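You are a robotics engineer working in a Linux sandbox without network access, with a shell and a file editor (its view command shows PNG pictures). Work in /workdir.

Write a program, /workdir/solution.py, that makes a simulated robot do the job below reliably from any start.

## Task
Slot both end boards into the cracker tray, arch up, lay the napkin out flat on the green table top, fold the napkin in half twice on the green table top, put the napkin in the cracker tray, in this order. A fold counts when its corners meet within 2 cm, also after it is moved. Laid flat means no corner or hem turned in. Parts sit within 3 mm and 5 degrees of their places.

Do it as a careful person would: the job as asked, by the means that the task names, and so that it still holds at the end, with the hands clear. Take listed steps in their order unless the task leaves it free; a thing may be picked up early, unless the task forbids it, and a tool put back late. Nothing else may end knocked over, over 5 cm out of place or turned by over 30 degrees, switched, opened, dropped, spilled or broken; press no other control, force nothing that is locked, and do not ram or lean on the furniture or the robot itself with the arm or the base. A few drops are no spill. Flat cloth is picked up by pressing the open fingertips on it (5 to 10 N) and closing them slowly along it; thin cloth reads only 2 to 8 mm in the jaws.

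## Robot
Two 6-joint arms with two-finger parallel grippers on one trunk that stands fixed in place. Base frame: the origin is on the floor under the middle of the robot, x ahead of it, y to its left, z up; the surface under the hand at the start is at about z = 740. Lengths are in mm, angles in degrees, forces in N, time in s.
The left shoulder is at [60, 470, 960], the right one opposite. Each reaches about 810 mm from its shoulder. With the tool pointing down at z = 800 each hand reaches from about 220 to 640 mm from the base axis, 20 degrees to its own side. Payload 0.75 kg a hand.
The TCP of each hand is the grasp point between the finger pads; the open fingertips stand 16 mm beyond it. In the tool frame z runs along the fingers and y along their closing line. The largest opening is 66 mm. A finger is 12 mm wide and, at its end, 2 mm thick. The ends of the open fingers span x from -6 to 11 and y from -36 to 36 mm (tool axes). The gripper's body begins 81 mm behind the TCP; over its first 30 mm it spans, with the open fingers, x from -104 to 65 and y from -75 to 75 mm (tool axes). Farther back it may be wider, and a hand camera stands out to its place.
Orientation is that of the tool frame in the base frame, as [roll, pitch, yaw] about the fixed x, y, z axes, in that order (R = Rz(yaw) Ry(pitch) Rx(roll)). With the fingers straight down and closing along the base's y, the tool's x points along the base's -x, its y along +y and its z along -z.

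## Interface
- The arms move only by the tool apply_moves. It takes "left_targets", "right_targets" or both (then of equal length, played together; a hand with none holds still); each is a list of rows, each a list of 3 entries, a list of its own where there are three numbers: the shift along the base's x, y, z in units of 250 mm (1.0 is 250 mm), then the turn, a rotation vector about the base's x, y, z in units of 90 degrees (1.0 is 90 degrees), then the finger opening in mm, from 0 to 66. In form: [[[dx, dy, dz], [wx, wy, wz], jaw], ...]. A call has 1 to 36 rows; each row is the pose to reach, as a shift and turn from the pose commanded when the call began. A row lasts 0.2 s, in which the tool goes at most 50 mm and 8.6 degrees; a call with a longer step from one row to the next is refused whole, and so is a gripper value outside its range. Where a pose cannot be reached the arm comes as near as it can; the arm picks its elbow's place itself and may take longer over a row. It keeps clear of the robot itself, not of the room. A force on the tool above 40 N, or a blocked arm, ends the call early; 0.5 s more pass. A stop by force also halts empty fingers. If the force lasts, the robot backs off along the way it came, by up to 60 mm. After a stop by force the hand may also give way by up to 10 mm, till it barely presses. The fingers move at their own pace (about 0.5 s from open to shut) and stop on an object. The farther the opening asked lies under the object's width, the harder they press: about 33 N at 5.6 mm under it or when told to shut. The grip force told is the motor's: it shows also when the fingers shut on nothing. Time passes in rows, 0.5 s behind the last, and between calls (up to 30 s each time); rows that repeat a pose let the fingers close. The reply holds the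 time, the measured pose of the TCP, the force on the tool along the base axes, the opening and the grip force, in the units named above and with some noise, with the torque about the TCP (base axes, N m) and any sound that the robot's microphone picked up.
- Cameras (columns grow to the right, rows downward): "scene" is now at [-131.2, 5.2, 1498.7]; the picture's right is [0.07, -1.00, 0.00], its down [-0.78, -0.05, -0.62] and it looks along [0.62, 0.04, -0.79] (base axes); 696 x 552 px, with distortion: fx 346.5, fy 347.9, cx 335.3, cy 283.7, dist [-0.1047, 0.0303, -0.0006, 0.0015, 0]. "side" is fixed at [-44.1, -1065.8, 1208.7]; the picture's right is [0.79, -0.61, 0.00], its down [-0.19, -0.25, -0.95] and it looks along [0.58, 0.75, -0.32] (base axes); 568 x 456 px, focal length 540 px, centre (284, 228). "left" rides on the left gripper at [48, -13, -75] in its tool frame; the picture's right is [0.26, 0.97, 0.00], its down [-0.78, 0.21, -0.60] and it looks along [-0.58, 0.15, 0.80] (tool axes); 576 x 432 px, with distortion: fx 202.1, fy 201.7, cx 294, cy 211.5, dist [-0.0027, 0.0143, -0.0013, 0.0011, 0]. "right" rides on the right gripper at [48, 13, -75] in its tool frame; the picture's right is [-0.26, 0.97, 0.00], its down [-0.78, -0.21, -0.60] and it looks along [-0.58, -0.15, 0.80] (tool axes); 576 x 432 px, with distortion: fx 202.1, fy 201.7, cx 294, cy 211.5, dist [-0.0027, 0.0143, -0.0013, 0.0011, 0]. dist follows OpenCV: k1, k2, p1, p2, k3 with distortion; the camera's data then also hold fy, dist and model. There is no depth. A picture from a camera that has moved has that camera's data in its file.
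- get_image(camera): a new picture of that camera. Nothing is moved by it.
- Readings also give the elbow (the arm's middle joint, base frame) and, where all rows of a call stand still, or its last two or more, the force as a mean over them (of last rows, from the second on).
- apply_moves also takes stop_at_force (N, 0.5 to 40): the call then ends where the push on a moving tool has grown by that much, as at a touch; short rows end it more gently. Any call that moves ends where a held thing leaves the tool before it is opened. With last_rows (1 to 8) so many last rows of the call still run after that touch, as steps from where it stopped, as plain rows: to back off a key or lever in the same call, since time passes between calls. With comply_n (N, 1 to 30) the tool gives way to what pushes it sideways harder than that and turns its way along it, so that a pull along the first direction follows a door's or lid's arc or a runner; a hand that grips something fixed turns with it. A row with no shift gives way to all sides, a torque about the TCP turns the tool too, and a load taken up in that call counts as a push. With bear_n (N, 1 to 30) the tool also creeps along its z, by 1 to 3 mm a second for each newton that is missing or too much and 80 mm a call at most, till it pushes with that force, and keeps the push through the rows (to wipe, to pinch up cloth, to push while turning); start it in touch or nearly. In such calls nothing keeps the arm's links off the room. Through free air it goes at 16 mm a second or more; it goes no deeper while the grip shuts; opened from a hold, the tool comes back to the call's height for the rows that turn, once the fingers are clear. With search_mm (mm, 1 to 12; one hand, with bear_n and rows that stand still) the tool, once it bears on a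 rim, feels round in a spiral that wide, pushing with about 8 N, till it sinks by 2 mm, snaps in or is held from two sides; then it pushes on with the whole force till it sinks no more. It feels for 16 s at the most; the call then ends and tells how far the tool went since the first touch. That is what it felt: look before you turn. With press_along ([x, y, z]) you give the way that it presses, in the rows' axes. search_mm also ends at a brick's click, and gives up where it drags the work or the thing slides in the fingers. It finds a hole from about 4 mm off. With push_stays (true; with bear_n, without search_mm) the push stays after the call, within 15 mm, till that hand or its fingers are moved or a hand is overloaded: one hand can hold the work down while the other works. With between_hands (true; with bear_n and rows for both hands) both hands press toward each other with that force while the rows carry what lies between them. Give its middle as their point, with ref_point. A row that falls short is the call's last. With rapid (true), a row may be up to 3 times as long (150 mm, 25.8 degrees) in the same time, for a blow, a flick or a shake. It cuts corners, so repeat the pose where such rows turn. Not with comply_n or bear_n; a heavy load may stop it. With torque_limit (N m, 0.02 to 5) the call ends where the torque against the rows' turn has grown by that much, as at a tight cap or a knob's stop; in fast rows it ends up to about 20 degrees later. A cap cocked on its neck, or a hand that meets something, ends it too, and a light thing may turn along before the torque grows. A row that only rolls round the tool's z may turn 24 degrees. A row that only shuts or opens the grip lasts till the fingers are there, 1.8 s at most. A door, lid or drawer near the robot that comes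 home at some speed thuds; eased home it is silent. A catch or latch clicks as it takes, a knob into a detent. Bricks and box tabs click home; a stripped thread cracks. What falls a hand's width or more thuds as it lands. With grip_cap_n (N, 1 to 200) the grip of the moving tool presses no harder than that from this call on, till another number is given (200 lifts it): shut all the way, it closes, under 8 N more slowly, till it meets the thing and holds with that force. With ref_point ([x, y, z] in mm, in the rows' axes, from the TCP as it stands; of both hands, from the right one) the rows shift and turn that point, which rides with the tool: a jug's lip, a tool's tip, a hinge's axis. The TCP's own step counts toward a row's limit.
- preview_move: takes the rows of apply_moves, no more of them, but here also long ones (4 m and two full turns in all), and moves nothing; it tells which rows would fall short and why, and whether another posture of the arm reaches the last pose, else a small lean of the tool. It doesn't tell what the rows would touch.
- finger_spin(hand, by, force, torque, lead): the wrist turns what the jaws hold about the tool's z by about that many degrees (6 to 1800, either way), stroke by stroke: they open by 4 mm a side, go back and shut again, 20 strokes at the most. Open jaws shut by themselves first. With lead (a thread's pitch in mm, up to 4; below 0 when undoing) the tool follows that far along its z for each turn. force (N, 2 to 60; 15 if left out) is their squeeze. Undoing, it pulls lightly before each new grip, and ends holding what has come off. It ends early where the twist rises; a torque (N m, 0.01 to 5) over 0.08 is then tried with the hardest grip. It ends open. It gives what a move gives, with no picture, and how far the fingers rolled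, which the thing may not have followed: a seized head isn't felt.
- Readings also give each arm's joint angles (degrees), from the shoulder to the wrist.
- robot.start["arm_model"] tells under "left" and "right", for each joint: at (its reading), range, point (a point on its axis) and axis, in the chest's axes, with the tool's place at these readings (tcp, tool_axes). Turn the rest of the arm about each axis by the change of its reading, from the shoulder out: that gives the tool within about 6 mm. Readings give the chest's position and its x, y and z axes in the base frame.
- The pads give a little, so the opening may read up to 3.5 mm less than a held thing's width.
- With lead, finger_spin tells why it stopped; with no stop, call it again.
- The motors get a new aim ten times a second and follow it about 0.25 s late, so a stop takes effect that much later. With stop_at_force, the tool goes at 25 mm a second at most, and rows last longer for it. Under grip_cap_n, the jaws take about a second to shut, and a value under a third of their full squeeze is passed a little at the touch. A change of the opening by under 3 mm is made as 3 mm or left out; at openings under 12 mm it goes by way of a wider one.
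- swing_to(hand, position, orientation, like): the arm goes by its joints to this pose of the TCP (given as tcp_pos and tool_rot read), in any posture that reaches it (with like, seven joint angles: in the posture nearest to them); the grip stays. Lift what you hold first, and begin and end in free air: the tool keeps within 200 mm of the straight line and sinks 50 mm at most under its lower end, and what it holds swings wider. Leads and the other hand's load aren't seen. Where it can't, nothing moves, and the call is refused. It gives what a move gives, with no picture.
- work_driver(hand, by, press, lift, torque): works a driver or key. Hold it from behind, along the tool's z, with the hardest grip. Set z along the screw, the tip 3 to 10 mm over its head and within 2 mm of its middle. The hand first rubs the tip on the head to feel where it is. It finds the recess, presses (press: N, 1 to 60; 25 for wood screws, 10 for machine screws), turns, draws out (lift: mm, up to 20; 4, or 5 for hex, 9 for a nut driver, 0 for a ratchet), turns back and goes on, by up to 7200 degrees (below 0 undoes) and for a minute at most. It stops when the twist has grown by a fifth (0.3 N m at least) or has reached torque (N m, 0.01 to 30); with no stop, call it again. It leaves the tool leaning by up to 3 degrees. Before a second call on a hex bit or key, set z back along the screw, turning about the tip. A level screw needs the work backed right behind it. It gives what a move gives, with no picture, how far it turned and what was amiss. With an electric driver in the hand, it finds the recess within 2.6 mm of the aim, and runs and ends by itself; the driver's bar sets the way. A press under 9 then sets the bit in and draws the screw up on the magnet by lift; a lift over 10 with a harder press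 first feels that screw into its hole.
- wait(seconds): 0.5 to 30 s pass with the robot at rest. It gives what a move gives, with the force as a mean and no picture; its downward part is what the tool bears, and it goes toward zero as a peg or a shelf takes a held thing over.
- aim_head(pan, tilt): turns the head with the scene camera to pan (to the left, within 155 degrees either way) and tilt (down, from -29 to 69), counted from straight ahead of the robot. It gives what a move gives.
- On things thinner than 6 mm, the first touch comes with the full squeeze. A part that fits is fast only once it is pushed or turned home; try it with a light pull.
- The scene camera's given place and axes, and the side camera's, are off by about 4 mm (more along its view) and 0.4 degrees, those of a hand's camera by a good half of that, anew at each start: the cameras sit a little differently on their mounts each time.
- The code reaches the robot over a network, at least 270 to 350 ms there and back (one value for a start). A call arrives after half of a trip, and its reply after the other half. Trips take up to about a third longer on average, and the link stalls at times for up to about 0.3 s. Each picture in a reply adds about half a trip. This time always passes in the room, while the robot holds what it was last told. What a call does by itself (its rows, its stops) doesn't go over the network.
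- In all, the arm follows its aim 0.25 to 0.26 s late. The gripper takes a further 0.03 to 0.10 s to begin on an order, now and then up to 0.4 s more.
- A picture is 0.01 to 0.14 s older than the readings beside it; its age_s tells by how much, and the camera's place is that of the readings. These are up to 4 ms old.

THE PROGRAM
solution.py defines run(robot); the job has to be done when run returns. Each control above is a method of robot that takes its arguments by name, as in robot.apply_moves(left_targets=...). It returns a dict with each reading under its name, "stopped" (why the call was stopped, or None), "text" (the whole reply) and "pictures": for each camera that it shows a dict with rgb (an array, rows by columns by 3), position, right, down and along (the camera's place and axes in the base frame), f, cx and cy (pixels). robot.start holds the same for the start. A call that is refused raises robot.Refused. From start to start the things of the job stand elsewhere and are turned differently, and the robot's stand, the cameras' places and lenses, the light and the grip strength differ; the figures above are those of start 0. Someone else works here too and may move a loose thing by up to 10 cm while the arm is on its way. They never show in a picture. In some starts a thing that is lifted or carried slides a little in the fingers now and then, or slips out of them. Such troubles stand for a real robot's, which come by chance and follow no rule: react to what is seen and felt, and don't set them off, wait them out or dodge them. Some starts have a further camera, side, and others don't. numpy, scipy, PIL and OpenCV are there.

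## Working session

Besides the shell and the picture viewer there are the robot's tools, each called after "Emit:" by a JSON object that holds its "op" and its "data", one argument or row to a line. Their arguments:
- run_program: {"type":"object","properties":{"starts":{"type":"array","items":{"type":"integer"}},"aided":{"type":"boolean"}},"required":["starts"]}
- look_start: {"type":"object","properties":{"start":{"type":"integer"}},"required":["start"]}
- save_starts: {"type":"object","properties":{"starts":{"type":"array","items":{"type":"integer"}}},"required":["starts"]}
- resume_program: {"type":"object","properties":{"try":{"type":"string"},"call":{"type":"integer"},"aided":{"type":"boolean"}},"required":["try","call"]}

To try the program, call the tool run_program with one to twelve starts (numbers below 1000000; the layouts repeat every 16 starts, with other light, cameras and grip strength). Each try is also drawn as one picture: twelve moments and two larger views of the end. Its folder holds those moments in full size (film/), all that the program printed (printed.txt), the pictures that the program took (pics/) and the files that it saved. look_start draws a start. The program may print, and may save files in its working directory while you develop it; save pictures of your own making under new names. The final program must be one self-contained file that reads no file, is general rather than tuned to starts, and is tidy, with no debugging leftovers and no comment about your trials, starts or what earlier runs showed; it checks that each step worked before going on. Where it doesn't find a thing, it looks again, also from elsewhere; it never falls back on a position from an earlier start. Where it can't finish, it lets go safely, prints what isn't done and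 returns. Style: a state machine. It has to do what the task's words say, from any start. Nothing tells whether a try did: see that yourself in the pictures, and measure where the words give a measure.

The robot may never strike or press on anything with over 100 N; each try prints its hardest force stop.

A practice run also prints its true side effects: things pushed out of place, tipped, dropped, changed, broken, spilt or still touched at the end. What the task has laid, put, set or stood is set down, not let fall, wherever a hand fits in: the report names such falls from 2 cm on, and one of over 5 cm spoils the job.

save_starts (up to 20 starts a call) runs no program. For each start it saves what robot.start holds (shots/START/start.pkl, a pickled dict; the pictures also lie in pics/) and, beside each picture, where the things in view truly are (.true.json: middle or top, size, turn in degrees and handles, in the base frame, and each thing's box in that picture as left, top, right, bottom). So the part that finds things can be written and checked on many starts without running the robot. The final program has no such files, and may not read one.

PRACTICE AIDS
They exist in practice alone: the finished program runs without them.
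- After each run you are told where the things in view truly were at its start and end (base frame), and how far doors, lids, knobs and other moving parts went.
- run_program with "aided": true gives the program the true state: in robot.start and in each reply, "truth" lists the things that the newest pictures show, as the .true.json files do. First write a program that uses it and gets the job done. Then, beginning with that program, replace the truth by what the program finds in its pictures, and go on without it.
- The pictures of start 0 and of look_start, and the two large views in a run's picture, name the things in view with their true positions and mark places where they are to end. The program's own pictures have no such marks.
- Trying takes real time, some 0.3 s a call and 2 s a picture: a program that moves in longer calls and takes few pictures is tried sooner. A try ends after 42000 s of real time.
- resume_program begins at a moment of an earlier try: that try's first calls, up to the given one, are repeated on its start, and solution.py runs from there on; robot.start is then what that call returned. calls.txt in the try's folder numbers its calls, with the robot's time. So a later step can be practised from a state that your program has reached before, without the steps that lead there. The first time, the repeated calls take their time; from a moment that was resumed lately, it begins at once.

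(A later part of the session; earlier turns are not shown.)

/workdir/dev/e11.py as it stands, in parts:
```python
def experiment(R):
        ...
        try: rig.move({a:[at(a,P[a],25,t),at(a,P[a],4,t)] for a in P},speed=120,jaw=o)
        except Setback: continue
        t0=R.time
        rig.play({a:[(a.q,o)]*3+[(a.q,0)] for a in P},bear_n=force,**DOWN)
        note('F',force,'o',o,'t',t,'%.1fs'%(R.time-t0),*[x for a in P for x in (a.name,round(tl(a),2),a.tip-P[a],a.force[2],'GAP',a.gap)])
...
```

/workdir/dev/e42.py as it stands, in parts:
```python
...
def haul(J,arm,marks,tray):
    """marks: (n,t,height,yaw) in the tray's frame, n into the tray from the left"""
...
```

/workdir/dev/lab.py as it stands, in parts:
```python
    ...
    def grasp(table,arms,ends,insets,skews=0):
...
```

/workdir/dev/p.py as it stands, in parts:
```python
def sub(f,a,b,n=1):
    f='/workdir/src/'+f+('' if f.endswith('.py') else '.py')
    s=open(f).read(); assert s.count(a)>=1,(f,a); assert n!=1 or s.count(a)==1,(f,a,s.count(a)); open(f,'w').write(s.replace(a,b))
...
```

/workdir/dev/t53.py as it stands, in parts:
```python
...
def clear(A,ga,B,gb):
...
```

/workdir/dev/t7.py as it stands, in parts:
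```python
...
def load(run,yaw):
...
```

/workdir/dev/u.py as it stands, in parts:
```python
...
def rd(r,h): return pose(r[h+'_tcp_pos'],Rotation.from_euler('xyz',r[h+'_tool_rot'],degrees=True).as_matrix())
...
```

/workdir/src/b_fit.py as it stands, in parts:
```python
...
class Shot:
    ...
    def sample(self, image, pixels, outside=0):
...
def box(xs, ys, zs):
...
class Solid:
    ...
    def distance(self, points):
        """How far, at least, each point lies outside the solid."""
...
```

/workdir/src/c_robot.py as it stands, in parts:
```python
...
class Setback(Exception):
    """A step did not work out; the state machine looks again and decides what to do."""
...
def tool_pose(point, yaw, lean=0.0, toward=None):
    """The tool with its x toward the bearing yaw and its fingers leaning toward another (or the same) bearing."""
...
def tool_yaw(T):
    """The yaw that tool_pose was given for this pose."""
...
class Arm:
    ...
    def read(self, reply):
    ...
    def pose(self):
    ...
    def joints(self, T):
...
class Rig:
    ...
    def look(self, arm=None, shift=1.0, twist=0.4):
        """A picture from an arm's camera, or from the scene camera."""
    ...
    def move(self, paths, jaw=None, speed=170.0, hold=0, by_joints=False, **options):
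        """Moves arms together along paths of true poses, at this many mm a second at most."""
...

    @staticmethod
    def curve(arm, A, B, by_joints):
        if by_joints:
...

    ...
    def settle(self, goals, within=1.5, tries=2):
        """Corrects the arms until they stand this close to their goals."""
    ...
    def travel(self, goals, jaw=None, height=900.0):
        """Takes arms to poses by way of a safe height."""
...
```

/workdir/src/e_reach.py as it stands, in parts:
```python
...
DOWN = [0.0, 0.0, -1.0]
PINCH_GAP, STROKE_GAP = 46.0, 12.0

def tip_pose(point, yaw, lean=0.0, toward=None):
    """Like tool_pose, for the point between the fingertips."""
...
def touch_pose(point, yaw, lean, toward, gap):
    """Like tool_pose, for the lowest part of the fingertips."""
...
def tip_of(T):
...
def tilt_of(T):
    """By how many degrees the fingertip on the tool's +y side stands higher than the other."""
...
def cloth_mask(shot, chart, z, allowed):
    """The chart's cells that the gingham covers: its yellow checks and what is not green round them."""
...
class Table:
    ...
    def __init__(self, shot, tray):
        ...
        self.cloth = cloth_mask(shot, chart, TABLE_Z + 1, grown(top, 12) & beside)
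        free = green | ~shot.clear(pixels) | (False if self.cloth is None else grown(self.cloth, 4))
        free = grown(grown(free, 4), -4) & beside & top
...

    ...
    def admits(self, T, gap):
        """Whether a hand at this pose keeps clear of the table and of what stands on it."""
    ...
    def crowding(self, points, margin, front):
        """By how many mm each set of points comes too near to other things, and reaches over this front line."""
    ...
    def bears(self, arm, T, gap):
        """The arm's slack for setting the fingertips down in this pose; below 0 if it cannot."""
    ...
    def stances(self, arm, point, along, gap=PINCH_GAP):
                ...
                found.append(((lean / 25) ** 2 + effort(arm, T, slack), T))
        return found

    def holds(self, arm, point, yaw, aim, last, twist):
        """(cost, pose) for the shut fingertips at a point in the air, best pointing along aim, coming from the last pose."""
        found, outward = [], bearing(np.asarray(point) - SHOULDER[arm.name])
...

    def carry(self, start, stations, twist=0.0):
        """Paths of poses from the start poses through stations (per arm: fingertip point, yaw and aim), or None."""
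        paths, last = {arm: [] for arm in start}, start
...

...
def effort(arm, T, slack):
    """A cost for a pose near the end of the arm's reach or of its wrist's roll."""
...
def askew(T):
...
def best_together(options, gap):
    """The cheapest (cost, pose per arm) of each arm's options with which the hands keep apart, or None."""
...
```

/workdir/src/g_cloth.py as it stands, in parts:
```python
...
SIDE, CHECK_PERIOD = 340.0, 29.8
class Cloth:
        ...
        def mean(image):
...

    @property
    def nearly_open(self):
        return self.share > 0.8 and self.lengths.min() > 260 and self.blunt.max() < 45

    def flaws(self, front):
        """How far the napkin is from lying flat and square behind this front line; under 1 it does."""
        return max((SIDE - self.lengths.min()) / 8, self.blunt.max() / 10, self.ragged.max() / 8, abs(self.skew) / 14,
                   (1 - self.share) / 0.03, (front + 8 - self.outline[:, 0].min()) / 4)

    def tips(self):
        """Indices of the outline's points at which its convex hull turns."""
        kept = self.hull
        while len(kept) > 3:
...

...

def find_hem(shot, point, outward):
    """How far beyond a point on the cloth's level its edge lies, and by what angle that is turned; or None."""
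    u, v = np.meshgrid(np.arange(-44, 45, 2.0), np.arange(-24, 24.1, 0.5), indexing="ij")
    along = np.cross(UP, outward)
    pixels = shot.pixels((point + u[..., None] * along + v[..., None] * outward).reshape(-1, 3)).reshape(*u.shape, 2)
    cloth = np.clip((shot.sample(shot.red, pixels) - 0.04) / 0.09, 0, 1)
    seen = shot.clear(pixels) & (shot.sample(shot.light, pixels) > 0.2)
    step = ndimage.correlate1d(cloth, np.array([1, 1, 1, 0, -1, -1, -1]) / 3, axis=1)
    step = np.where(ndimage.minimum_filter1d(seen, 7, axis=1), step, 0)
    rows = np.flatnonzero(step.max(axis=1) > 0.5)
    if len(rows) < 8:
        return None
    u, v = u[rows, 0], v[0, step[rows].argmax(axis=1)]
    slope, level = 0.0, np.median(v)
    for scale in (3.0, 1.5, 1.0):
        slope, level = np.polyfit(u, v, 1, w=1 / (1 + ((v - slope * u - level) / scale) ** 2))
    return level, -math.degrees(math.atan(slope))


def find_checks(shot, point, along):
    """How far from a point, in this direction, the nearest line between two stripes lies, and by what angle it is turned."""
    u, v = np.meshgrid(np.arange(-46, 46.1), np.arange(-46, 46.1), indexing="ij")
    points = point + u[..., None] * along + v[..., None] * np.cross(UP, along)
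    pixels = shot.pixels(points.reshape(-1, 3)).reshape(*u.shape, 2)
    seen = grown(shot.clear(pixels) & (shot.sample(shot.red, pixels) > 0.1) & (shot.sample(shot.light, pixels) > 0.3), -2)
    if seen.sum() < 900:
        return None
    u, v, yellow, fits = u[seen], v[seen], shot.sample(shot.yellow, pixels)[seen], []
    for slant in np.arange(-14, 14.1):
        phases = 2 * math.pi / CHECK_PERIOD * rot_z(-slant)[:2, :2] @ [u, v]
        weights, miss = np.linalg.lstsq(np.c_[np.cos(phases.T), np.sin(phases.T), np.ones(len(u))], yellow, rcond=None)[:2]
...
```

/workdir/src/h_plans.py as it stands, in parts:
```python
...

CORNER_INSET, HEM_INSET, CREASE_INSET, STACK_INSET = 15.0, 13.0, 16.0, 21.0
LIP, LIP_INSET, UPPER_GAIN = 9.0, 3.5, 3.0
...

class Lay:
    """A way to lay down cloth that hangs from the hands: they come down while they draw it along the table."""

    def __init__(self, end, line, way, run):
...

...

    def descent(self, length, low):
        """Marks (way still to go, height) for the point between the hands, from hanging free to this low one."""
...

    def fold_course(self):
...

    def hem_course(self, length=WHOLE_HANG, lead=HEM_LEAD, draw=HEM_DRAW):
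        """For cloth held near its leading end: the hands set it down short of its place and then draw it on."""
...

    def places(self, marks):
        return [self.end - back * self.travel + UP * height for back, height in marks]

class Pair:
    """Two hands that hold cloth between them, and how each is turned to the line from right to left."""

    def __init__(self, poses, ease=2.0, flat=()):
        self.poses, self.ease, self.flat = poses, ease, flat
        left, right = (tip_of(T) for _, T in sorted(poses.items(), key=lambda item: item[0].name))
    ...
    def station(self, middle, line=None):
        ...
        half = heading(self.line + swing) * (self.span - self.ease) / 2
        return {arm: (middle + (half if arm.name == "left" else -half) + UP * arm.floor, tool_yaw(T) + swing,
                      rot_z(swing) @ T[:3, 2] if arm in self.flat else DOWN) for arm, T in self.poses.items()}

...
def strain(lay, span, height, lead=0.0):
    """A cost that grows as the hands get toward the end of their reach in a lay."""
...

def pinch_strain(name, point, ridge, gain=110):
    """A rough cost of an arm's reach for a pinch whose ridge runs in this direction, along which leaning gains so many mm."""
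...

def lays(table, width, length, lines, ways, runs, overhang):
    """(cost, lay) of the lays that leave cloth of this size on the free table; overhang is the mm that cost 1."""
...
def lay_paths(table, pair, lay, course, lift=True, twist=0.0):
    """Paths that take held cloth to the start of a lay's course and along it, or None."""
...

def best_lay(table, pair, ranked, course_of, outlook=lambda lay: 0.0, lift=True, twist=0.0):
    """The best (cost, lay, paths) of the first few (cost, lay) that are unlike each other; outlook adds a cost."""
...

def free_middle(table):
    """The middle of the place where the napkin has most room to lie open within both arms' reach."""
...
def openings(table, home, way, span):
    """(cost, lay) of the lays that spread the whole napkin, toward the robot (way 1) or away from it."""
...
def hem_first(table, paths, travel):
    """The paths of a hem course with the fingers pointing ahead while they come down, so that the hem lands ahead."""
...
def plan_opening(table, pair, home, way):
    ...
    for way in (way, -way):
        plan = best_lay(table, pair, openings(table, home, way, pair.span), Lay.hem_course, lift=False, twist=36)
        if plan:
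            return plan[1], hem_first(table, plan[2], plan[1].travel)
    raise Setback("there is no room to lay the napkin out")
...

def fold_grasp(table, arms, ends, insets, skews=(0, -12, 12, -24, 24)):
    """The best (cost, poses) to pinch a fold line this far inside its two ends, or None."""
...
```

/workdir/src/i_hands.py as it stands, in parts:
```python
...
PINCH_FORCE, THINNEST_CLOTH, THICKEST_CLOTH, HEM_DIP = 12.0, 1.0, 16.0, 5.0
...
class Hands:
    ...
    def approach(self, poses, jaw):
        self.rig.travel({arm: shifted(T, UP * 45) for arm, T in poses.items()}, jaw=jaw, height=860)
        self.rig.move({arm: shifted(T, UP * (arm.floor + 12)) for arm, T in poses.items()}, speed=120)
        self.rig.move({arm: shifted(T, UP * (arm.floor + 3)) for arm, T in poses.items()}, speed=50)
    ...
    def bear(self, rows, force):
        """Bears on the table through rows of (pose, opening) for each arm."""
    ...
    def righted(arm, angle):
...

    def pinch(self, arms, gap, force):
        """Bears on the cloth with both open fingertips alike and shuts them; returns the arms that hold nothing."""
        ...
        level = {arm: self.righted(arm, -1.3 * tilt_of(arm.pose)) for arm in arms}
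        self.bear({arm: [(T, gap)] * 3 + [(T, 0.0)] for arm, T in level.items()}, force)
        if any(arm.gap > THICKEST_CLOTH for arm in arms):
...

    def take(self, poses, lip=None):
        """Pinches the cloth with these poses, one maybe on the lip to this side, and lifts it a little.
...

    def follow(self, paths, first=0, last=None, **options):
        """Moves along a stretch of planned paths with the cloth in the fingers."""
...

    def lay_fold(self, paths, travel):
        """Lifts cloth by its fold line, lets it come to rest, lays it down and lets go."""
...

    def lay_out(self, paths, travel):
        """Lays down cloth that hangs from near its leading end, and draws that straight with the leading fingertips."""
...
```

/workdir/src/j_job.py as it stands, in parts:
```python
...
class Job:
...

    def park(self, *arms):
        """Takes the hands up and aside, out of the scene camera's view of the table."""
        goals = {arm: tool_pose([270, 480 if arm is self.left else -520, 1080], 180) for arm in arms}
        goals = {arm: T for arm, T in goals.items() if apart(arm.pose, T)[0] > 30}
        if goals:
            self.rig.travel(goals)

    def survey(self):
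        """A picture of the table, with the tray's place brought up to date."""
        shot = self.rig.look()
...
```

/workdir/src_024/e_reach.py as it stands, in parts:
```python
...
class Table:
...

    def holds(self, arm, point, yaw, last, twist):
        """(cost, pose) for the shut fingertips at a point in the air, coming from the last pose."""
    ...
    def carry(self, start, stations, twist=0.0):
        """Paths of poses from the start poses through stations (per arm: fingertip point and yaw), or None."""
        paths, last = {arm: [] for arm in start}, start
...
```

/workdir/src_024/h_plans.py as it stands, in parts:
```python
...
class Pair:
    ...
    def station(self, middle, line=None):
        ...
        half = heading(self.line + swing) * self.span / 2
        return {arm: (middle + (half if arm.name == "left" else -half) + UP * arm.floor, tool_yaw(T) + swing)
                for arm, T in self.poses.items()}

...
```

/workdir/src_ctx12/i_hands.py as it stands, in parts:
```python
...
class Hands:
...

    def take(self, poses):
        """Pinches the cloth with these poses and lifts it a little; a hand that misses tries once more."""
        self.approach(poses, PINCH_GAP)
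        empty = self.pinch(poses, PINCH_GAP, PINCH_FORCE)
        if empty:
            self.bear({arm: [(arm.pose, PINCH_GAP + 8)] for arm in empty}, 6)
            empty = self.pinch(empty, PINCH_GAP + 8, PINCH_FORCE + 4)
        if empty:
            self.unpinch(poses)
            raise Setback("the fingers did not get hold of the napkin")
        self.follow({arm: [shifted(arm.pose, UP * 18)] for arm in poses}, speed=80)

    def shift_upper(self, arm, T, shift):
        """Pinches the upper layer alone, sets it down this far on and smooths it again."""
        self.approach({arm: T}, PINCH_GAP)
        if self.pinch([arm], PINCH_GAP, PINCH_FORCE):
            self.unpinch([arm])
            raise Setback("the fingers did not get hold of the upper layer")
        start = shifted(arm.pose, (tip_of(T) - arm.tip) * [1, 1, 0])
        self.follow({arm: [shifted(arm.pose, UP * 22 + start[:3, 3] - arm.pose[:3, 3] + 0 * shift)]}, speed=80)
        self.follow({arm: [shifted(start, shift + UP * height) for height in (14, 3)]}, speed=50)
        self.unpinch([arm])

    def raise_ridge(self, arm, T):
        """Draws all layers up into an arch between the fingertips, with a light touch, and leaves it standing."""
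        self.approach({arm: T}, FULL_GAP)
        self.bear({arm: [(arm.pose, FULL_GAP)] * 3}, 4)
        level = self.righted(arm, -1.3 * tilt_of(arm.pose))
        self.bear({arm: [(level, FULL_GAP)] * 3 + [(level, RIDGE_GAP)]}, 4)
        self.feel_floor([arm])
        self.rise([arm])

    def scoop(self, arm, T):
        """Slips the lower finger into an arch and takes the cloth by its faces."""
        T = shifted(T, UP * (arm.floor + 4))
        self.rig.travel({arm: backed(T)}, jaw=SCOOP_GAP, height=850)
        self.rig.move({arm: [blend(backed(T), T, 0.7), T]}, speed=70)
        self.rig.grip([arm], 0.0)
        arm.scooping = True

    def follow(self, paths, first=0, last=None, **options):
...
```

```bash
cd /workdir; cp -r src src_ctx17; cat dev/p.py; python3 - <<'EOF'
import re
def edit(f,fn):
    s=open('/workdir/src/'+f).read(); t=fn(s); assert t!=s,f; open('/workdir/src/'+f,'w').write(t)
def cut(s,a,b,new=''):
    i=s.index(a); j=len(s) if b is None else s.index(b,i); return s[:i]+new+s[j:]
def rep(s,a,b):
    assert s.count(a)==1,(a,s.count(a)); return s.replace(a,b)

# ---- cloth
def g(s):
    s=cut(s,'def find_hem(',None,'''def find_hem(shot, point, outward):
    """(normal, distance from the origin) of the cloth's outermost edge near a point on its level; or None."""
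    u, v = np.meshgrid(np.arange(-26, 27, 2.0), np.arange(-24, 24.1, 0.5), indexing="ij")
    along = np.cross(UP, outward)
    pixels = shot.pixels((point + u[..., None] * along + v[..., None] * outward).reshape(-1, 3)).reshape(*u.shape, 2)
    cloth = np.clip((shot.sample(shot.red, pixels) - 0.04) / 0.09, 0, 1)
    seen = shot.clear(pixels) & (shot.sample(shot.light, pixels) > 0.2)
    step = ndimage.correlate1d(cloth, np.array([1, 1, 1, 0, -1, -1, -1]) / 3, axis=1)
    step = np.where(ndimage.minimum_filter1d(seen, 7, axis=1), step, 0)
    rows = np.flatnonzero(step.max(axis=1) > 0.45)
    if len(rows) < 8:
        return None
    u, v = u[rows, 0], v[0, step[rows].argmax(axis=1)]
    slope, level = 0.0, np.median(v)
    for scale in (4.0, 2.0, 1.5):
        slope, level = np.polyfit(u, v, 1, w=1 / (1 + ((v - slope * u - level) / scale) ** 2))
    normal = outward - np.clip(slope, -0.2, 0.2) * along
    return normal, normal @ point + level


def find_corner(shot, corner, outward):
    """Where the two hems meet in a close view of a corner that is expected here and points this way; or None."""
    normals = [rot_z(side) @ outward for side in (45, -45)]
    for _ in range(2):
        hems = [find_hem(shot, corner - 34 * other, normal) for normal, other in (normals, normals[::-1])]
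        if None in hems:
            return None
        corner = np.r_[np.linalg.solve([normal[:2] for normal, _ in hems], [level for _, level in hems]), corner[2]]
    return corner
''')
    s=rep(s,'''    def tips(self):''','''    @property
    def folded(self):
        """Whether the outline is that of the napkin folded twice, with no layer standing out."""
        return (np.abs(self.lengths - SIDE / 2 - 2).max() < 19 and self.ragged.max() < 14 and self.blunt.max() < 24
                and abs(self.skew) < 28)

    def corner_toward(self, direction):
        """The corner that points this way most nearly, and the direction in which it does."""
        k = np.argmax(self.corners @ direction)
        return self.corners[k], unit(self.corners[k] - self.corners[k - 2])

    def tips(self):''')
    return s
edit('g_cloth.py',g)

# ---- reach
def e(s):
    s=rep(s,'PINCH_GAP, STROKE_GAP = 46.0, 12.0','WIDE_GAP, PINCH_GAP, STROKE_GAP = 66.0, 46.0, 12.0')
    s=rep(s,'''        free = green |''','''        self.stowed = cloth_mask(shot, chart, TABLE_Z + 14, chart.polygon(apply(tray, box([-104, 104], [-104, 104], [0]))))
        free = green |''')
    s=rep(s,'def holds(self, arm, point, yaw, aim, last, twist):','def holds(self, arm, point, yaw, last, twist):')
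    s=cut(s,'        """(cost, pose) for the shut fingertips','        return found\n\n    def carry','''        """(cost, pose) for the shut fingertips at a point in the air, as upright as may be, coming from the last pose."""
        found, outward = [], bearing(np.asarray(point) - SHOULDER[arm.name])
        roll, low = arm.joints(last)[5], point[2] < TABLE_Z + 25
        leans = [(0, 0, 0)] + [(0, lean, outward + side) for lean in range(8, 81, 8)
                               for side in (0, -35, 35, -70, 70, -120, 120, 180) if abs(side) < 60 or lean < 40]
        leans += [(off, lean, yaw + off + side) for lean in range(6, 49, 6) for side in (0, 180)
                  for off in ({0, -twist, twist, -twist / 2, twist / 2} if low else (0,))]
        for off, lean, toward in leans:
            T = tip_pose(point, yaw + off, lean, toward)
            slack = arm.slack(T)
            if slack > 4 and abs(arm.joints(T)[5] - roll) < 120 and self.admits(T, PINCH_GAP if low else STROKE_GAP):
                found.append((lean / 30 + abs(off) / 40 + apart(T, last)[1] / 60 + max(14 - slack, 0) / 4
                              + 2 * (low and askew(T)), T))
''')
    s=rep(s,'(per arm: fingertip point, yaw and aim)','(per arm: fingertip point and yaw)')
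    return s
edit('e_reach.py',e)

# ---- plans
def h(s):
    s=cut(s,'CORNER_INSET, HEM','\n\nclass Lay','''CORNER_INSET, HEM_INSET, CREASE_AHEAD, BITE_DEPTH = 15.0, 13.0, 15.0, 20.0
WHOLE_HANG, HALF_HANG, WHOLE_SPAN = 290.0, 155.0, 298.0
DRAW_GAP, HEM_DRAW, HEM_LEAD = 36.0, 40.0, 35.0
HALF_DIAGONAL = SIDE / 4 * math.sqrt(2)

# The second fold: degrees that the swung half has yet to go, and degrees by which it stands up from the table.
SWING = ((165, 13), (150, 14), (135, 14), (120, 14), (105, 16), (90, 20), (75, 26), (60, 33), (45, 40), (30, 40),
         (20, 40), (10, 40), (0, 40), (0, 28), (0, 16), (0, 4))
''')
    s=cut(s,'    def hem_course(','    def places','''    def hem_course(self):
        """For cloth held near its leading end: the hands set it down short of its place and then draw it on."""
        short = HEM_LEAD + HEM_DRAW
        return self.places(self.descent(WHOLE_HANG, (short - 4, 20)) + [(short, 3), (HEM_LEAD, 3)])

''')
    s=rep(s,'''ease=2.0, flat=()):
        self.poses, self.ease, self.flat = poses, ease, flat''','''ease=2.0):
        self.poses, self.ease = poses, ease''')
    s=rep(s,'''tool_yaw(T) + swing,
                      rot_z(swing) @ T[:3, 2] if arm in self.flat else DOWN) for arm, T in self.poses.items()}''','''tool_yaw(T) + swing)
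                for arm, T in self.poses.items()}''')
    s=cut(s,'def pinch_strain','def lays(')
    s=cut(s,'def best_lay','def free_middle','''def best_lay(ranked, paths_of):
    """The best (lay, paths) of the first few (cost, lay) that are unlike each other, or None."""
    plans, tried = [], []
    for cost, lay in sorted(ranked, key=lambda item: item[0]):
        if len(tried) >= 30 or plans and (len(tried) >= 8 or min(plan[0] for plan in plans) < cost + 0.6):
            break
        if any(np.linalg.norm(lay.end - other.end) + 100 * np.linalg.norm(lay.travel - other.travel) < 22 for other in tried):
            continue
        tried.append(lay)
        paths = paths_of(lay)
        if paths:
            plans.append((cost + 0.7 * sum(askew(path[-1]) for path in paths.values()), lay, paths))
    return min(plans, key=lambda plan: plan[0])[1:] if plans else None


''')
    s=rep(s,'''        plan = best_lay(table, pair, openings(table, home, way, pair.span), Lay.hem_course, lift=False, twist=36)
        if plan:
            return plan[1], hem_first(table, plan[2], plan[1].travel)''','''        plan = best_lay(openings(table, home, way, pair.span),
                        lambda lay: lay_paths(table, pair, lay, lay.hem_course(), lift=False, twist=36))
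        if plan:
            return plan[0], hem_first(table, plan[1], plan[0].travel)''')
    s=cut(s,'def fold_grasp',None,'''def fold_grasp(table, arms, ends):
    """The best (cost, poses) to pinch a line across the napkin near both ends, with wrist roll to spare in the left hand."""
    left_end, right_end = sorted(ends, key=lambda end: -end[1])
    inward, options = unit(right_end - left_end), {}
    for arm, end, sign in zip(arms, (left_end, right_end), (1, -1)):
        options[arm] = [(cost + (skew / 15) ** 2, T) for skew in (0, -12, 12, -24, 24) for cost, T in table.stances(
            arm, end + sign * inward * (HEM_INSET + PINCH_GAP / 2 * math.sin(math.radians(abs(skew)))), bearing(inward) + 90 + skew)
            if sign < 0 or T[:3, 0] @ inward > 0]
    return best_together(options, PINCH_GAP)


def swing_path(table, arm, T, other_end, travel):
    """The path, or None, on which a hand swings its end of a crease round by way of the hems onto the other end.

    The half that goes along turns over on its diagonal. It is kept up toward the end, or it would drag the lying half.
    """
    centre = np.r_[((tip_of(T) + other_end) / 2 + CREASE_AHEAD * travel)[:2], TABLE_Z]
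    home = (other_end - 4 * travel - centre) * [1, 1, 0]
    sweep = wrap(bearing(home) - bearing(tip_of(T) - centre))
    lever = unit(travel + unit((other_end - tip_of(T)) * [1, 1, 0]))
    stations = []
    for to_go, raised in SWING:
        part, (cosine, sine, _) = 1 - to_go / 180, heading(raised)
        spoke = home * (1 - 0.02 * min(1, 4 * math.sin(math.pi * part))) + (home @ lever) * (lever * (cosine - 1) + UP * sine)
        stations.append({arm: (centre + rot_z(sweep * (part - 1)) @ spoke + UP * arm.floor,
                               tool_yaw(T) + 180 * np.sign(sweep) * part)})
    return table.carry({arm: T}, stations)


def tray_distance(tray, points):
    """How far points lie from the tray's outline."""
    return np.linalg.norm(np.maximum(np.abs(apply(inverse(tray), points)[..., :2]) - [125, 128], 0), axis=-1)


def plan_fold(table, arms, corners, tray):
    """(grasp poses, lay, paths) that halve the napkin with the hems far, where the left hand can halve it again."""
    left, right = arms
    middles = (corners + np.roll(corners, -1, axis=0)) / 2

    def handiness(lay):
        near_end = lay.end - lay.across * pair.span / 2
        centre = lay.end - lay.across * SIDE / 4 - lay.travel * (SIDE / 4 - CREASE_AHEAD)
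        corner = np.array([max(centre[0], table.near + HALF_DIAGONAL + 10), centre[1] - HALF_DIAGONAL, TABLE_Z])
        gap = tray_distance(tray, corner) - 55
        return (max(gap / 70, -gap / 12) ** 2 + ((corner[0] - centre[0]) / 30) ** 2 + ((lay.line - 90) / 15) ** 2
                + (max(math.dist(near_end[:2], SHOULDER["left"][:2]) - 570, 0) / 14) ** 2
                + (max(math.dist(corner[:2], SHOULDER["right"][:2]) - 560, 0) / 40) ** 2
                + (wrap(lay.line - pair.line) / 50) ** 2 + strain(lay, pair.span, HALF_HANG))

    def paths_of(lay):
        paths = lay_paths(table, pair, lay, lay.fold_course())
        return paths and swing_path(table, left, paths[left][-1], tip_of(paths[right][-1]), lay.travel) and paths

    grasps = filter(None, (fold_grasp(table, arms, middles[[k, k + 2]]) for k in (0, 1)))
    for _, poses in sorted(grasps, key=lambda grasp: grasp[0] + abs(wrap(Pair(grasp[1]).line - 90)) / 20):
        pair = Pair(poses, ease=0.0)
        plan = best_lay([(cost + handiness(lay), lay) for cost, lay in lays(
            table, pair.span + 30, HALF_HANG + 8, (80, 90, 100), [1], (200, 225), 1)], paths_of)
        if plan:
            return (poses, *plan)
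    return None


class Haul:
    """The way of the folded napkin, drawn by one corner, over the tray's left side and along a diagonal of its floor."""

    def __init__(self, tray, centre):
        self.frame = pose(tray[:3, 3], rot_z(wrap(yaw_of(tray), 90) - 90))
        over_board = abs(self.frame[:3, 0] @ tray[:3, 1]) > 0.7
        self.rim = TRAY_FLOOR + BOARD_HEIGHT if over_board else WALL_TOP
        self.side = 1 if apply(inverse(self.frame), centre)[1] < 15 else -1
        self.direction = unit((self.place(-125, -52, 0) - centre) * [1, 1, 0])

    def place(self, inward, aside, height):
        return apply(self.frame, [inward, self.side * aside, height])

    def stations(self, arm, start, yaw):
        """The hand stays above the rim until little of the napkin is left outside, so that it drags lightly."""
        marks = [(-125, -52, self.rim + 42, 0), (-60, -50, self.rim + 62, 8), (0, -18, self.rim + 62, 28),
                 (46, 36, self.rim + 34, 40), (70, 68, 42, 45), (76, 76, TRAY_FLOOR + 4, 45)]
        first = self.place(*marks[0][:3])
        before = start + (first - start) * [0.5, 0.5, 0.6]
        return [{arm: (before, yaw)}] + [
            {arm: (self.place(*mark[:3]) + UP * arm.floor, yaw + wrap(yaw_of(self.frame) + self.side * mark[3] - yaw))}
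            for mark in marks]


def plan_twist(table, arms, cloth, outward, tray):
    """(arm, first pose, last pose) for open fingertips that turn the folded napkin's open corner toward the tray; or None."""
    centre, places, found = cloth.corners.mean(axis=0), [], []
    for shift in itertools.product(range(-30, 31, 6), range(-30, 31, 6), [0]):
        direction = Haul(tray, centre + shift).direction
        corners = centre + shift + HALF_DIAGONAL * np.array([heading(bearing(direction) + 90 * k) for k in range(4)])
        gap = tray_distance(tray, corners[0]) - 50
        places.append((np.dot(table.crowding(corners, 8, table.near + 6), [0.2, 0.2]) + max(gap / 90, -gap / 8) ** 2
                       + (np.linalg.norm(shift) / 28) ** 2, np.array(shift), wrap(bearing(direction) - bearing(outward))))
    _, shift, angle = min(places, key=lambda place: place[0])
    for arm, yaw, lean in itertools.product(arms, range(0, 360, 15), (0, 10, 20)):
        first, last = (touch_pose(centre + part * shift, yaw + part * angle, lean, None, WIDE_GAP) for part in (0, 1))
        slack = min(table.bears(arm, blend(first, last, part), WIDE_GAP) for part in (0, 0.5, 1))
        if slack > 0 and abs(arm.joints(first)[5] - arm.joints(last)[5]) < abs(angle) + 30:
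            found.append((effort(arm, first, slack) + effort(arm, last, slack) + lean / 10, arm, first, last))
    return min(found, key=lambda option: option[0])[1:] if found else None


def plan_bite(table, arm, corner, outward, haul):
    """The pose with the open fingertips on either side of the napkin's corner from which it can be hauled; or None."""
    stances = table.stances(arm, corner - outward * BITE_DEPTH, bearing(outward) + 90, WIDE_GAP)
    for _, T in sorted(stances, key=lambda stance: stance[0]):
        if T[:3, 0] @ outward > 0 and table.carry({arm: T}, haul.stations(arm, tip_of(T), tool_yaw(T))):
            return T
    return None
''')
    return s
edit('h_plans.py',h)

# ---- hands
def i(s):
    s=rep(s,'''        self.rig.travel({arm: shifted(T, UP * 45) for arm, T in poses.items()}, jaw=jaw, height=860)
        self.rig.move({arm: shifted(T, UP * (arm.floor + 12))''','''        self.hover(poses, jaw)
        self.lower(poses)

    def hover(self, poses, jaw):
        """Takes the hands over these poses: together, or one by one where they get in each other's way."""
        goals = {arm: shifted(T, UP * 45) for arm, T in poses.items()}
        try:
            self.rig.travel(goals, jaw=jaw, height=860)
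        except Setback:
            for arm, T in goals.items():
                self.rig.park(*goals.keys() - {arm} if arm is next(iter(goals)) else ())
                self.rig.travel({arm: T}, jaw=jaw, height=860)

    def lower(self, poses):
        self.rig.move({arm: shifted(T, UP * (arm.floor + 12))''')
    s=rep(s,'''                self.rig.park(*goals.keys() - {arm} if arm is next(iter(goals)) else ())
''','')
    s=rep(s,'''        except Setback:
''','''        except Setback:
            self.rig.park(*goals)
''')
    s=rep(s,'def pinch(self, arms, gap, force):','def pinch(self, arms, gap, force, creep=(0.0, 0.0, 0.0)):')
    s=rep(s,'[(T, gap)] * 3 + [(T, 0.0)]','[(T, gap)] * 3 + [(shifted(T, creep), 0.0)]')
    s=cut(s,'    def take(','    def follow','''    def take(self, poses):
        """Pinches the cloth with these poses and lifts it a little; a hand that misses tries once more."""
        self.approach(poses, PINCH_GAP)
        empty = self.pinch(poses, PINCH_GAP, PINCH_FORCE)
        if empty:
            self.bear({arm: [(arm.pose, PINCH_GAP + 8)] for arm in empty}, 6)
            empty = self.pinch(empty, PINCH_GAP + 8, PINCH_FORCE + 4)
        if empty:
            self.unpinch(poses)
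            raise Setback("the fingers did not get hold of the napkin")
        self.follow({arm: [shifted(arm.pose, UP * 18)] for arm in poses}, speed=80)

    def bite(self, arm, T, corner, outward):
        """Sets the fingertips on the bare table on either side of a corner, shuts them on all its layers and lifts it a little."""
        self.hover({arm: T}, WIDE_GAP)
        corner = find_corner(self.rig.look(arm), corner + UP * (arm.floor + 2), outward)
        if corner is None:
            raise Setback("the napkin's corner is not where it was")
        aim = goal = corner - outward * BITE_DEPTH
        for attempt in range(4):
            if attempt:
                self.rig.move({arm: shifted(arm.pose, UP * 16)}, speed=50)
            T = shifted(T, (aim - tip_of(T)) * [1, 1, 0])
            self.lower({arm: T})
            self.rig.settle({arm: shifted(T, UP * (arm.floor + 3))}, 2.0, 1)
            self.bear({arm: [(arm.pose, WIDE_GAP)] * 3}, 6)
            miss = (arm.tip - goal) * [1, 1, 0]
            if abs(np.cross(miss, outward)[2]) - miss @ outward < 4.5 and miss @ outward < 5:
                break
            aim = aim - 0.6 * miss
        if self.pinch([arm], WIDE_GAP, PINCH_FORCE, -5 * outward):
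            raise Setback("the fingers did not get hold of the napkin's corner")
        self.follow({arm: [shifted(arm.pose, UP * 22)]}, speed=80)

    def twist(self, arm, first, last):
        """Turns the cloth on the table under both open fingertips."""
        self.approach({arm: first}, WIDE_GAP)
        self.bear({arm: [(arm.pose, WIDE_GAP)] * 3}, 4)
        self.bear({arm: [(self.righted(arm, -1.3 * tilt_of(arm.pose)), WIDE_GAP)] * 2}, 4)
        self.rig.move({arm: shifted(last, UP * (arm.pose[2, 3] - first[2, 3]))}, speed=80, hold=1, bear_n=4, press_along=DOWN)
        self.rise([arm])

''')
    s=cut(s,'    def lay_fold','    def lay_out','''    def lay_fold(self, paths):
        """Lifts cloth by its fold line, lets it come to rest and lays it down."""
        self.follow(paths, 0, -4, speed=130, hold=3)
        self.follow(paths, -4, None, speed=110)

''')
    return s
edit('i_hands.py',i)
def c(s):
    return rep(s,'''    @staticmethod
    def raised(''','''    def park(self, *arms):
        """Takes the hands up and aside, out of the scene camera's view of the table."""
        goals = {arm: tool_pose([270, 480 if arm is self.left else -520, 1080], 180) for arm in arms}
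        goals = {arm: T for arm, T in goals.items() if apart(arm.pose, T)[0] > 30}
        if goals:
            self.travel(goals)

    @staticmethod
    def raised(''')
edit('c_robot.py',c)
EOF
grep -n "SETBACK\|stopped\|REFUSED" runs/026_start{4,7,8,9,11,15}/dev.txt | cut -c1-230 | grep -v "force rose\|push" | head -50
```

```text
def sub(f,a,b,n=1):
    f='/workdir/src/'+f+('' if f.endswith('.py') else '.py')
    s=open(f).read(); assert s.count(a)>=1,(f,a); assert n!=1 or s.count(a)==1,(f,a,s.count(a)); open(f,'w').write(s.replace(a,b))
def between(f,a,b,new):
    f='/workdir/src/'+f+('' if f.endswith('.py') else '.py')
    s=open(f).read(); i=s.index(a); j=s.index(b,i) if b else len(s); open(f,'w').write(s[:i]+new+s[j:])
runs/026_start4/dev.txt:21:[34 t86 r519]   stopped: stopped in row 13 (left hand): the force on the tool changed by as much as was asked; the commanded pose now lies on the row's line, as far along as the tool got
runs/026_start4/dev.txt:26:[38 t98 r649]   stopped: stopped in row 8 (left hand): the held thing left the tool; the commanded pose is now the measured one
runs/026_start4/dev.txt:27:[38 t98 r649] SETBACK in follow the napkin slipped from the fingers
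runs/026_start4/dev.txt:28:[38 t98 r649] SETBACK in lay_out the napkin slipped from the fingers
runs/026_start4/dev.txt:29:[38 t98 r649] SETBACK in hang the napkin slipped from the fingers
runs/026_start7/dev.txt:21:[34 t85 r587]   stopped: stopped in row 12 (left hand): the force on the tool changed by as much as was asked; the commanded pose now lies on the row's line, as far along as the tool got
runs/026_start7/dev.txt:43:[53 t141 r1077] SETBACK in follow the napkin slipped from the fingers
runs/026_start7/dev.txt:44:[53 t141 r1077] SETBACK in take the napkin slipped from the fingers
runs/026_start7/dev.txt:45:[53 t141 r1077] SETBACK in hang the napkin slipped from the fingers
runs/026_start7/dev.txt:58:[64 t176 r1282] SETBACK in hang the napkin cannot be lifted
runs/026_start7/dev.txt:72:[77 t216 r1581]   stopped: stopped in row 10 (left hand): the force on the tool changed by as much as was asked; the commanded pose now lies on the row's line, as far along as the tool got
runs/026_start7/dev.txt:79:[83 t228 r1711] REFUSED apply_moves row 3 steps farther than a row can; nothing moved
runs/026_start7/dev.txt:80:[83 t228 r1711] SETBACK in bear apply_moves was refused: row 3 steps farther than a row can; nothing moved
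runs/026_start7/dev.txt:81:[83 t228 r1711] SETBACK in lay_out apply_moves was refused: row 3 steps farther than a row can; nothing moved
runs/026_start7/dev.txt:82:[83 t228 r1711] SETBACK in hang apply_moves was refused: row 3 steps farther than a row can; nothing moved
runs/026_start8/dev.txt:21:[34 t81 r468]   stopped: stopped in row 10 (left hand): the force on the tool changed by as much as was asked; the commanded pose now lies on the row's line, as far along as the tool got
runs/026_start8/dev.txt:42:[52 t132 r962]   stopped: stopped in row 8 (left hand): the force on the tool changed by as much as was asked; the commanded pose now lies on the row's line, as far along as the tool got
runs/026_start8/dev.txt:49:[58 t146 r1209] REFUSED apply_moves row 3 steps farther than a row can; nothing moved
runs/026_start8/dev.txt:50:[58 t146 r1209] SETBACK in bear apply_moves was refused: row 3 steps farther than a row can; nothing moved
runs/026_start8/dev.txt:51:[58 t146 r1209] SETBACK in lay_out apply_moves was refused: row 3 steps farther than a row can; nothing moved
runs/026_start8/dev.txt:52:[58 t146 r1209] SETBACK in hang apply_moves was refused: row 3 steps farther than a row can; nothing moved
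runs/026_start8/dev.txt:66:[71 t187 r1629]   stopped: stopped in row 23 (left hand): the force on the tool changed by as much as was asked; the commanded pose now lies on the row's line, as far along as the tool got
runs/026_start8/dev.txt:90:[92 t248 r2141]   stopped: stopped in row 10 (left hand): the force on the tool changed by as much as was asked; the commanded pose now lies on the row's line, as far along as the tool got
runs/026_start8/dev.txt:110:[110 t302 r2524]   stopped: stopped in row 9 (left hand): the force on the tool changed by as much as was asked; the commanded pose now lies on the row's line, as far along as the tool got
runs/026_start8/dev.txt:163:[166 t485 r3509] SETBACK in follow the hands fell short with the napkin
runs/026_start8/dev.txt:164:[166 t485 r3509] SETBACK in lay_out the hands fell short with the napkin
runs/026_start8/dev.txt:165:[166 t485 r3509] SETBACK in stow the hands fell short with the napkin
runs/026_start9/dev.txt:21:[34 t88 r526]   stopped: stopped in row 13 (left hand): the force on the tool changed by as much as was asked; the commanded pose now lies on the row's line, as far along as the tool got
runs/026_start9/dev.txt:28:[40 t101 r670] REFUSED apply_moves row 3 steps farther than a row can; nothing moved
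runs/026_start9/dev.txt:29:[40 t101 r670] SETBACK in bear apply_moves was refused: row 3 steps farther than a row can; nothing moved
runs/026_start9/dev.txt:30:[40 t101 r670] SETBACK in lay_out apply_moves was refused: row 3 steps farther than a row can; nothing moved
runs/026_start9/dev.txt:31:[40 t101 r670] SETBACK in hang apply_moves was refused: row 3 steps farther than a row can; nothing moved
runs/026_start9/dev.txt:70:[73 t194 r1445] REFUSED apply_moves row 3 steps farther than a row can; nothing moved
runs/026_start9/dev.txt:71:[73 t194 r1445] SETBACK in bear apply_moves was refused: row 3 steps farther than a row can; nothing moved
runs/026_start9/dev.txt:72:[73 t194 r1445] SETBACK in lay_out apply_moves was refused: row 3 steps farther than a row can; nothing moved
runs/026_start9/dev.txt:73:[73 t194 r1445] SETBACK in hang apply_moves was refused: row 3 steps farther than a row can; nothing moved
runs/026_start9/dev.txt:85:[83 t229 r1708]   stopped: stopped in row 3 (left hand): the held thing left the tool; the commanded pose is now the measured one
runs/026_start9/dev.txt:86:[83 t229 r1708] SETBACK in follow the napkin slipped from the fingers
runs/026_start9/dev.txt:87:[83 t229 r1708] SETBACK in take the napkin slipped from the fingers
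runs/026_start9/dev.txt:88:[83 t229 r1708] SETBACK in hang the napkin slipped from the fingers
runs/026_start11/dev.txt:21:[34 t88 r507]   stopped: stopped in row 9 (left hand): the force on the tool changed by as much as was asked; the commanded pose now lies on the row's line, as far along as the tool got
runs/026_start11/dev.txt:41:[52 t142 r961]   stopped: stopped in row 2 (left hand): the force on the tool changed by as much as was asked; the commanded pose now lies on the row's line, as far along as the tool got
runs/026_start11/dev.txt:64:[70 t192 r1253] SETBACK in draw the left arm did not arrive
runs/026_start11/dev.txt:65:[70 t192 r1253] SETBACK in draw the left arm did not arrive
runs/026_start11/dev.txt:66:[70 t192 r1253] SETBACK in smooth the left arm did not arrive
runs/026_start11/dev.txt:70:[71 t194 r1255] SETBACK in view_napkin the left arm did not arrive
runs/026_start11/dev.txt:71:[71 t194 r1255] SETBACK in spread the left arm did not arrive
runs/026_start15/dev.txt:21:[34 t84 r518]   stopped: stopped in row 10 (left hand): the force on the tool changed by as much as was asked; the commanded pose now lies on the row's line, as far along as the tool got
runs/026_start15/dev.txt:60:[71 t200 r1398]   stopped: stopped in row 8 (left hand): the force on the tool changed by as much as was asked; the commanded pose now lies on the row's line, as far along as the tool got
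runs/026_start15/dev.txt:82:[89 t256 r1880] SETBACK in follow the napkin slipped from the fingers
```

```bash
cd /workdir; sed -n 58,72p runs/026_start11/dev.txt | cut -c1-330; grep -n -A8 "SETBACK in follow" runs/026_start15/dev.txt | cut -c1-260 | head -30; cd dev; python3 - <<'EOF'
import pickle
L=pickle.load(open('/workdir/runs/026_start11/log.pkl','rb'))
for k in (69,70,71):
    r=L[k][2]; print(k,L[k][0],{a:len(b) if hasattr(b,'__len__') else b for a,b in L[k][1].items()}); print([ (h,r.get(h+'_tcp_pos'),r.get(h+'_tool_rot')) for h in('left','right')]); print([l[:300] for l in r.get('text','').split('\n') if not l.startswith(('left_','right_','chest','head','time'))][:4])
EOF
```

```text
[69 t185 r1233] VIEW (256,218,1) (259,-110,1) (590,-73,1) (599,229,1) top 18 open 0.94 d [302 328 333 343 443 480]
[69 t185 r1233]    cloth [[264, -119], [600, -107], [593, 231], [265, 229]] len [336. 339. 328. 348.] blunt [ 5. 18.  4.  5.] rag [11.  5.  4. 21.] area 0.96 skew 7 flaws 2.6
[69 t185 r1233] ===== smooth
[69 t185 r1235] stroke l [ 273. -107.] yaw 151 lean 18 askew by [8. 0.] r [586. -77.] yaw -105 lean 45 askew by [ 18. -13.]
[70 t192 r1253]   text: left hand out of reach, approached as far as the arm can: row 20 (row 20: the arm would meet the other arm; short by 16.0 mm and 1.0 degrees)
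[70 t192 r1253]   text: right hand out of reach, approached as far as the arm can: row 20 (row 20: the arm would meet the other arm; short by 28.0 mm and 4.0 degrees)
[70 t192 r1253] SETBACK in draw the left arm did not arrive
[70 t192 r1253] SETBACK in draw the left arm did not arrive
[70 t192 r1253] SETBACK in smooth the left arm did not arrive
[70 t192 r1253] ===== set_down
[70 t192 r1253] ===== spread
[71 t194 r1255]   text: left hand out of reach, approached as far as the arm can: row 1 (row 1: the arm would meet the other arm; short by 36.0 mm and 2.0 degrees)
[71 t194 r1255] SETBACK in view_napkin the left arm did not arrive
[71 t194 r1255] SETBACK in spread the left arm did not arrive
[71 t194 r1255] ===== set_down
82:[89 t256 r1880] SETBACK in follow the napkin slipped from the fingers
83-[89 t256 r1880] SETBACK in lay_out the napkin slipped from the fingers
84-[89 t256 r1880] SETBACK in hang the napkin slipped from the fingers
85-[89 t256 r1880] ===== set_down
86-[90 t259 r1902]   stopped: stopped in row 10 (left hand): the arm was blocked; the commanded pose is now the measured one
87-[90 t259 r1902] SETBACK in set_down the right arm did not arrive
88-[90 t259 r1902] ===== set_down
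89-[93 t273 r2013] released (357,333,2) (520,304,1) (504,-27,10) (284,19,4) top 34 open 0.74 d [166 225 322 332 370 389]
90-[93 t273 r2013] ===== spread
69 get_image {'camera': 5}
[('left', None, None), ('right', None, None)]
['taken']
70 apply_moves {'left_targets': 23, 'right_targets': 23}
[('left', [281.3, -64.2, 881.1], [-169.5, 14.1, 152.4]), ('right', [553.3, -107.8, 881.7], [-141.3, 7.0, -112.9])]
['left hand out of reach, approached as far as the arm can: row 20 (row 20: the arm would meet the other arm; short by 16.0 mm and 1.0 degrees)', 'right hand out of reach, approached as far as the arm can: row 20 (row 20: the arm would meet the other arm; short by 28.0 mm and 4.0 degrees)', "left joints allow a turn about the tool's z of: [210.0, -130.0]", "right joints allow a turn about the tool's z of: [170.0, 0.0]"]
71 apply_moves {'left_targets': 22, 'right_targets': 22}
[('left', [281.5, -64.8, 885.2], [-169.6, 13.9, 152.4]), ('right', [555.7, -104.6, 903.4], [-141.2, 7.6, -112.8])]
['left hand out of reach, approached as far as the arm can: row 1 (row 1: the arm would meet the other arm; short by 36.0 mm and 2.0 degrees)', "left joints allow a turn about the tool's z of: [210.0, -130.0]", "right joints allow a turn about the tool's z of: [170.0, -170.0]"]
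```

```bash
cd /workdir/dev; cat > t60.py <<'EOF'
from v import *
def chain(h,T):
    q=joints_for(h,T); up=rot_z(q[0])@rot_y(q[1]); e=SHOULDER[h]+up@UPPER_ARM; w=apply(T,[0,0,-WRIST_TO_TCP]); return np.linspace(e,w,11),np.linspace(w,apply(T,[0,0,-90]),5)
rows=[]
for f in glob.glob('/workdir/runs/0[2-6]*/log.pkl'):
    for k,e in enumerate(pickle.load(open(f,'rb'))):
        r=e[2]
        if 'left_tcp_pos' not in r: continue
        P={h:rd(r,h) for h in('left','right')}
        if np.linalg.norm(P['left'][:3,3]-P['right'][:3,3])>450 or any(joints_for(h,T) is None for h,T in P.items()): continue
        (fl,hl),(fr,hr)=[chain(h,T) for h,T in P.items()]; D=lambda a,b:spatial.distance.cdist(a,b).min()
        rows.append((round(min(D(fl,fr),D(fl,hr),D(hl,fr))),round(D(fl,fr)),round(D(fl,hr)),round(D(hl,fr)),round(D(hl,hr)),round(math.dist(hl[0],hr[0])),'other arm' in r.get('text',''),f[14:26],k))
rows.sort()
for r in rows[:14]: print(r)
print([r for r in rows if r[6]])
EOF
python3 t60.py
```

```text
(108, 142, 108, 182, 113, 182, False, '044_start0/l', 6)
(108, 142, 108, 182, 113, 182, False, '044_start0/l', 7)
(110, 130, 110, 175, 117, 175, False, '044_start0/l', 10)
(112, 131, 112, 182, 123, 182, False, '044_start0/l', 8)
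(116, 145, 116, 180, 119, 180, False, '044_start0/l', 5)
(123, 123, 152, 123, 138, 152, True, '025_start8/l', 49)
(124, 128, 220, 124, 184, 220, False, '026_start7/l', 66)
(124, 147, 124, 179, 126, 179, False, '044_start0/l', 4)
(126, 126, 126, 181, 172, 181, False, '026_start8/l', 48)
(126, 127, 162, 126, 149, 162, False, '025_start8/l', 48)
(126, 148, 126, 178, 128, 178, False, '044_start0/l', 3)
(127, 127, 127, 183, 174, 183, True, '026_start8/l', 49)
(132, 132, 132, 203, 196, 203, False, '026_start15/', 49)
(132, 133, 163, 132, 152, 163, False, '025_start8/l', 44)
[(123, 123, 152, 123, 138, 152, True, '025_start8/l', 49), (127, 127, 127, 183, 174, 183, True, '026_start8/l', 49), (148, 148, 148, 200, 177, 200, True, '041_start0/l', 20), (156, 163, 156, 192, 155, 192, True, '045_start0/l', 2), (163, 174, 191, 163, 176, 191, True, '026_start11/', 70), (164, 172, 164, 215, 169, 215, True, '046_start0/l', 11), (166, 173, 188, 166, 179, 188, True, '026_start11/', 71), (174, 178, 174, 209, 172, 209, True, '049_start0/l', 11), (176, 179, 176, 210, 173, 210, True, '049_start0/l', 10)]
```

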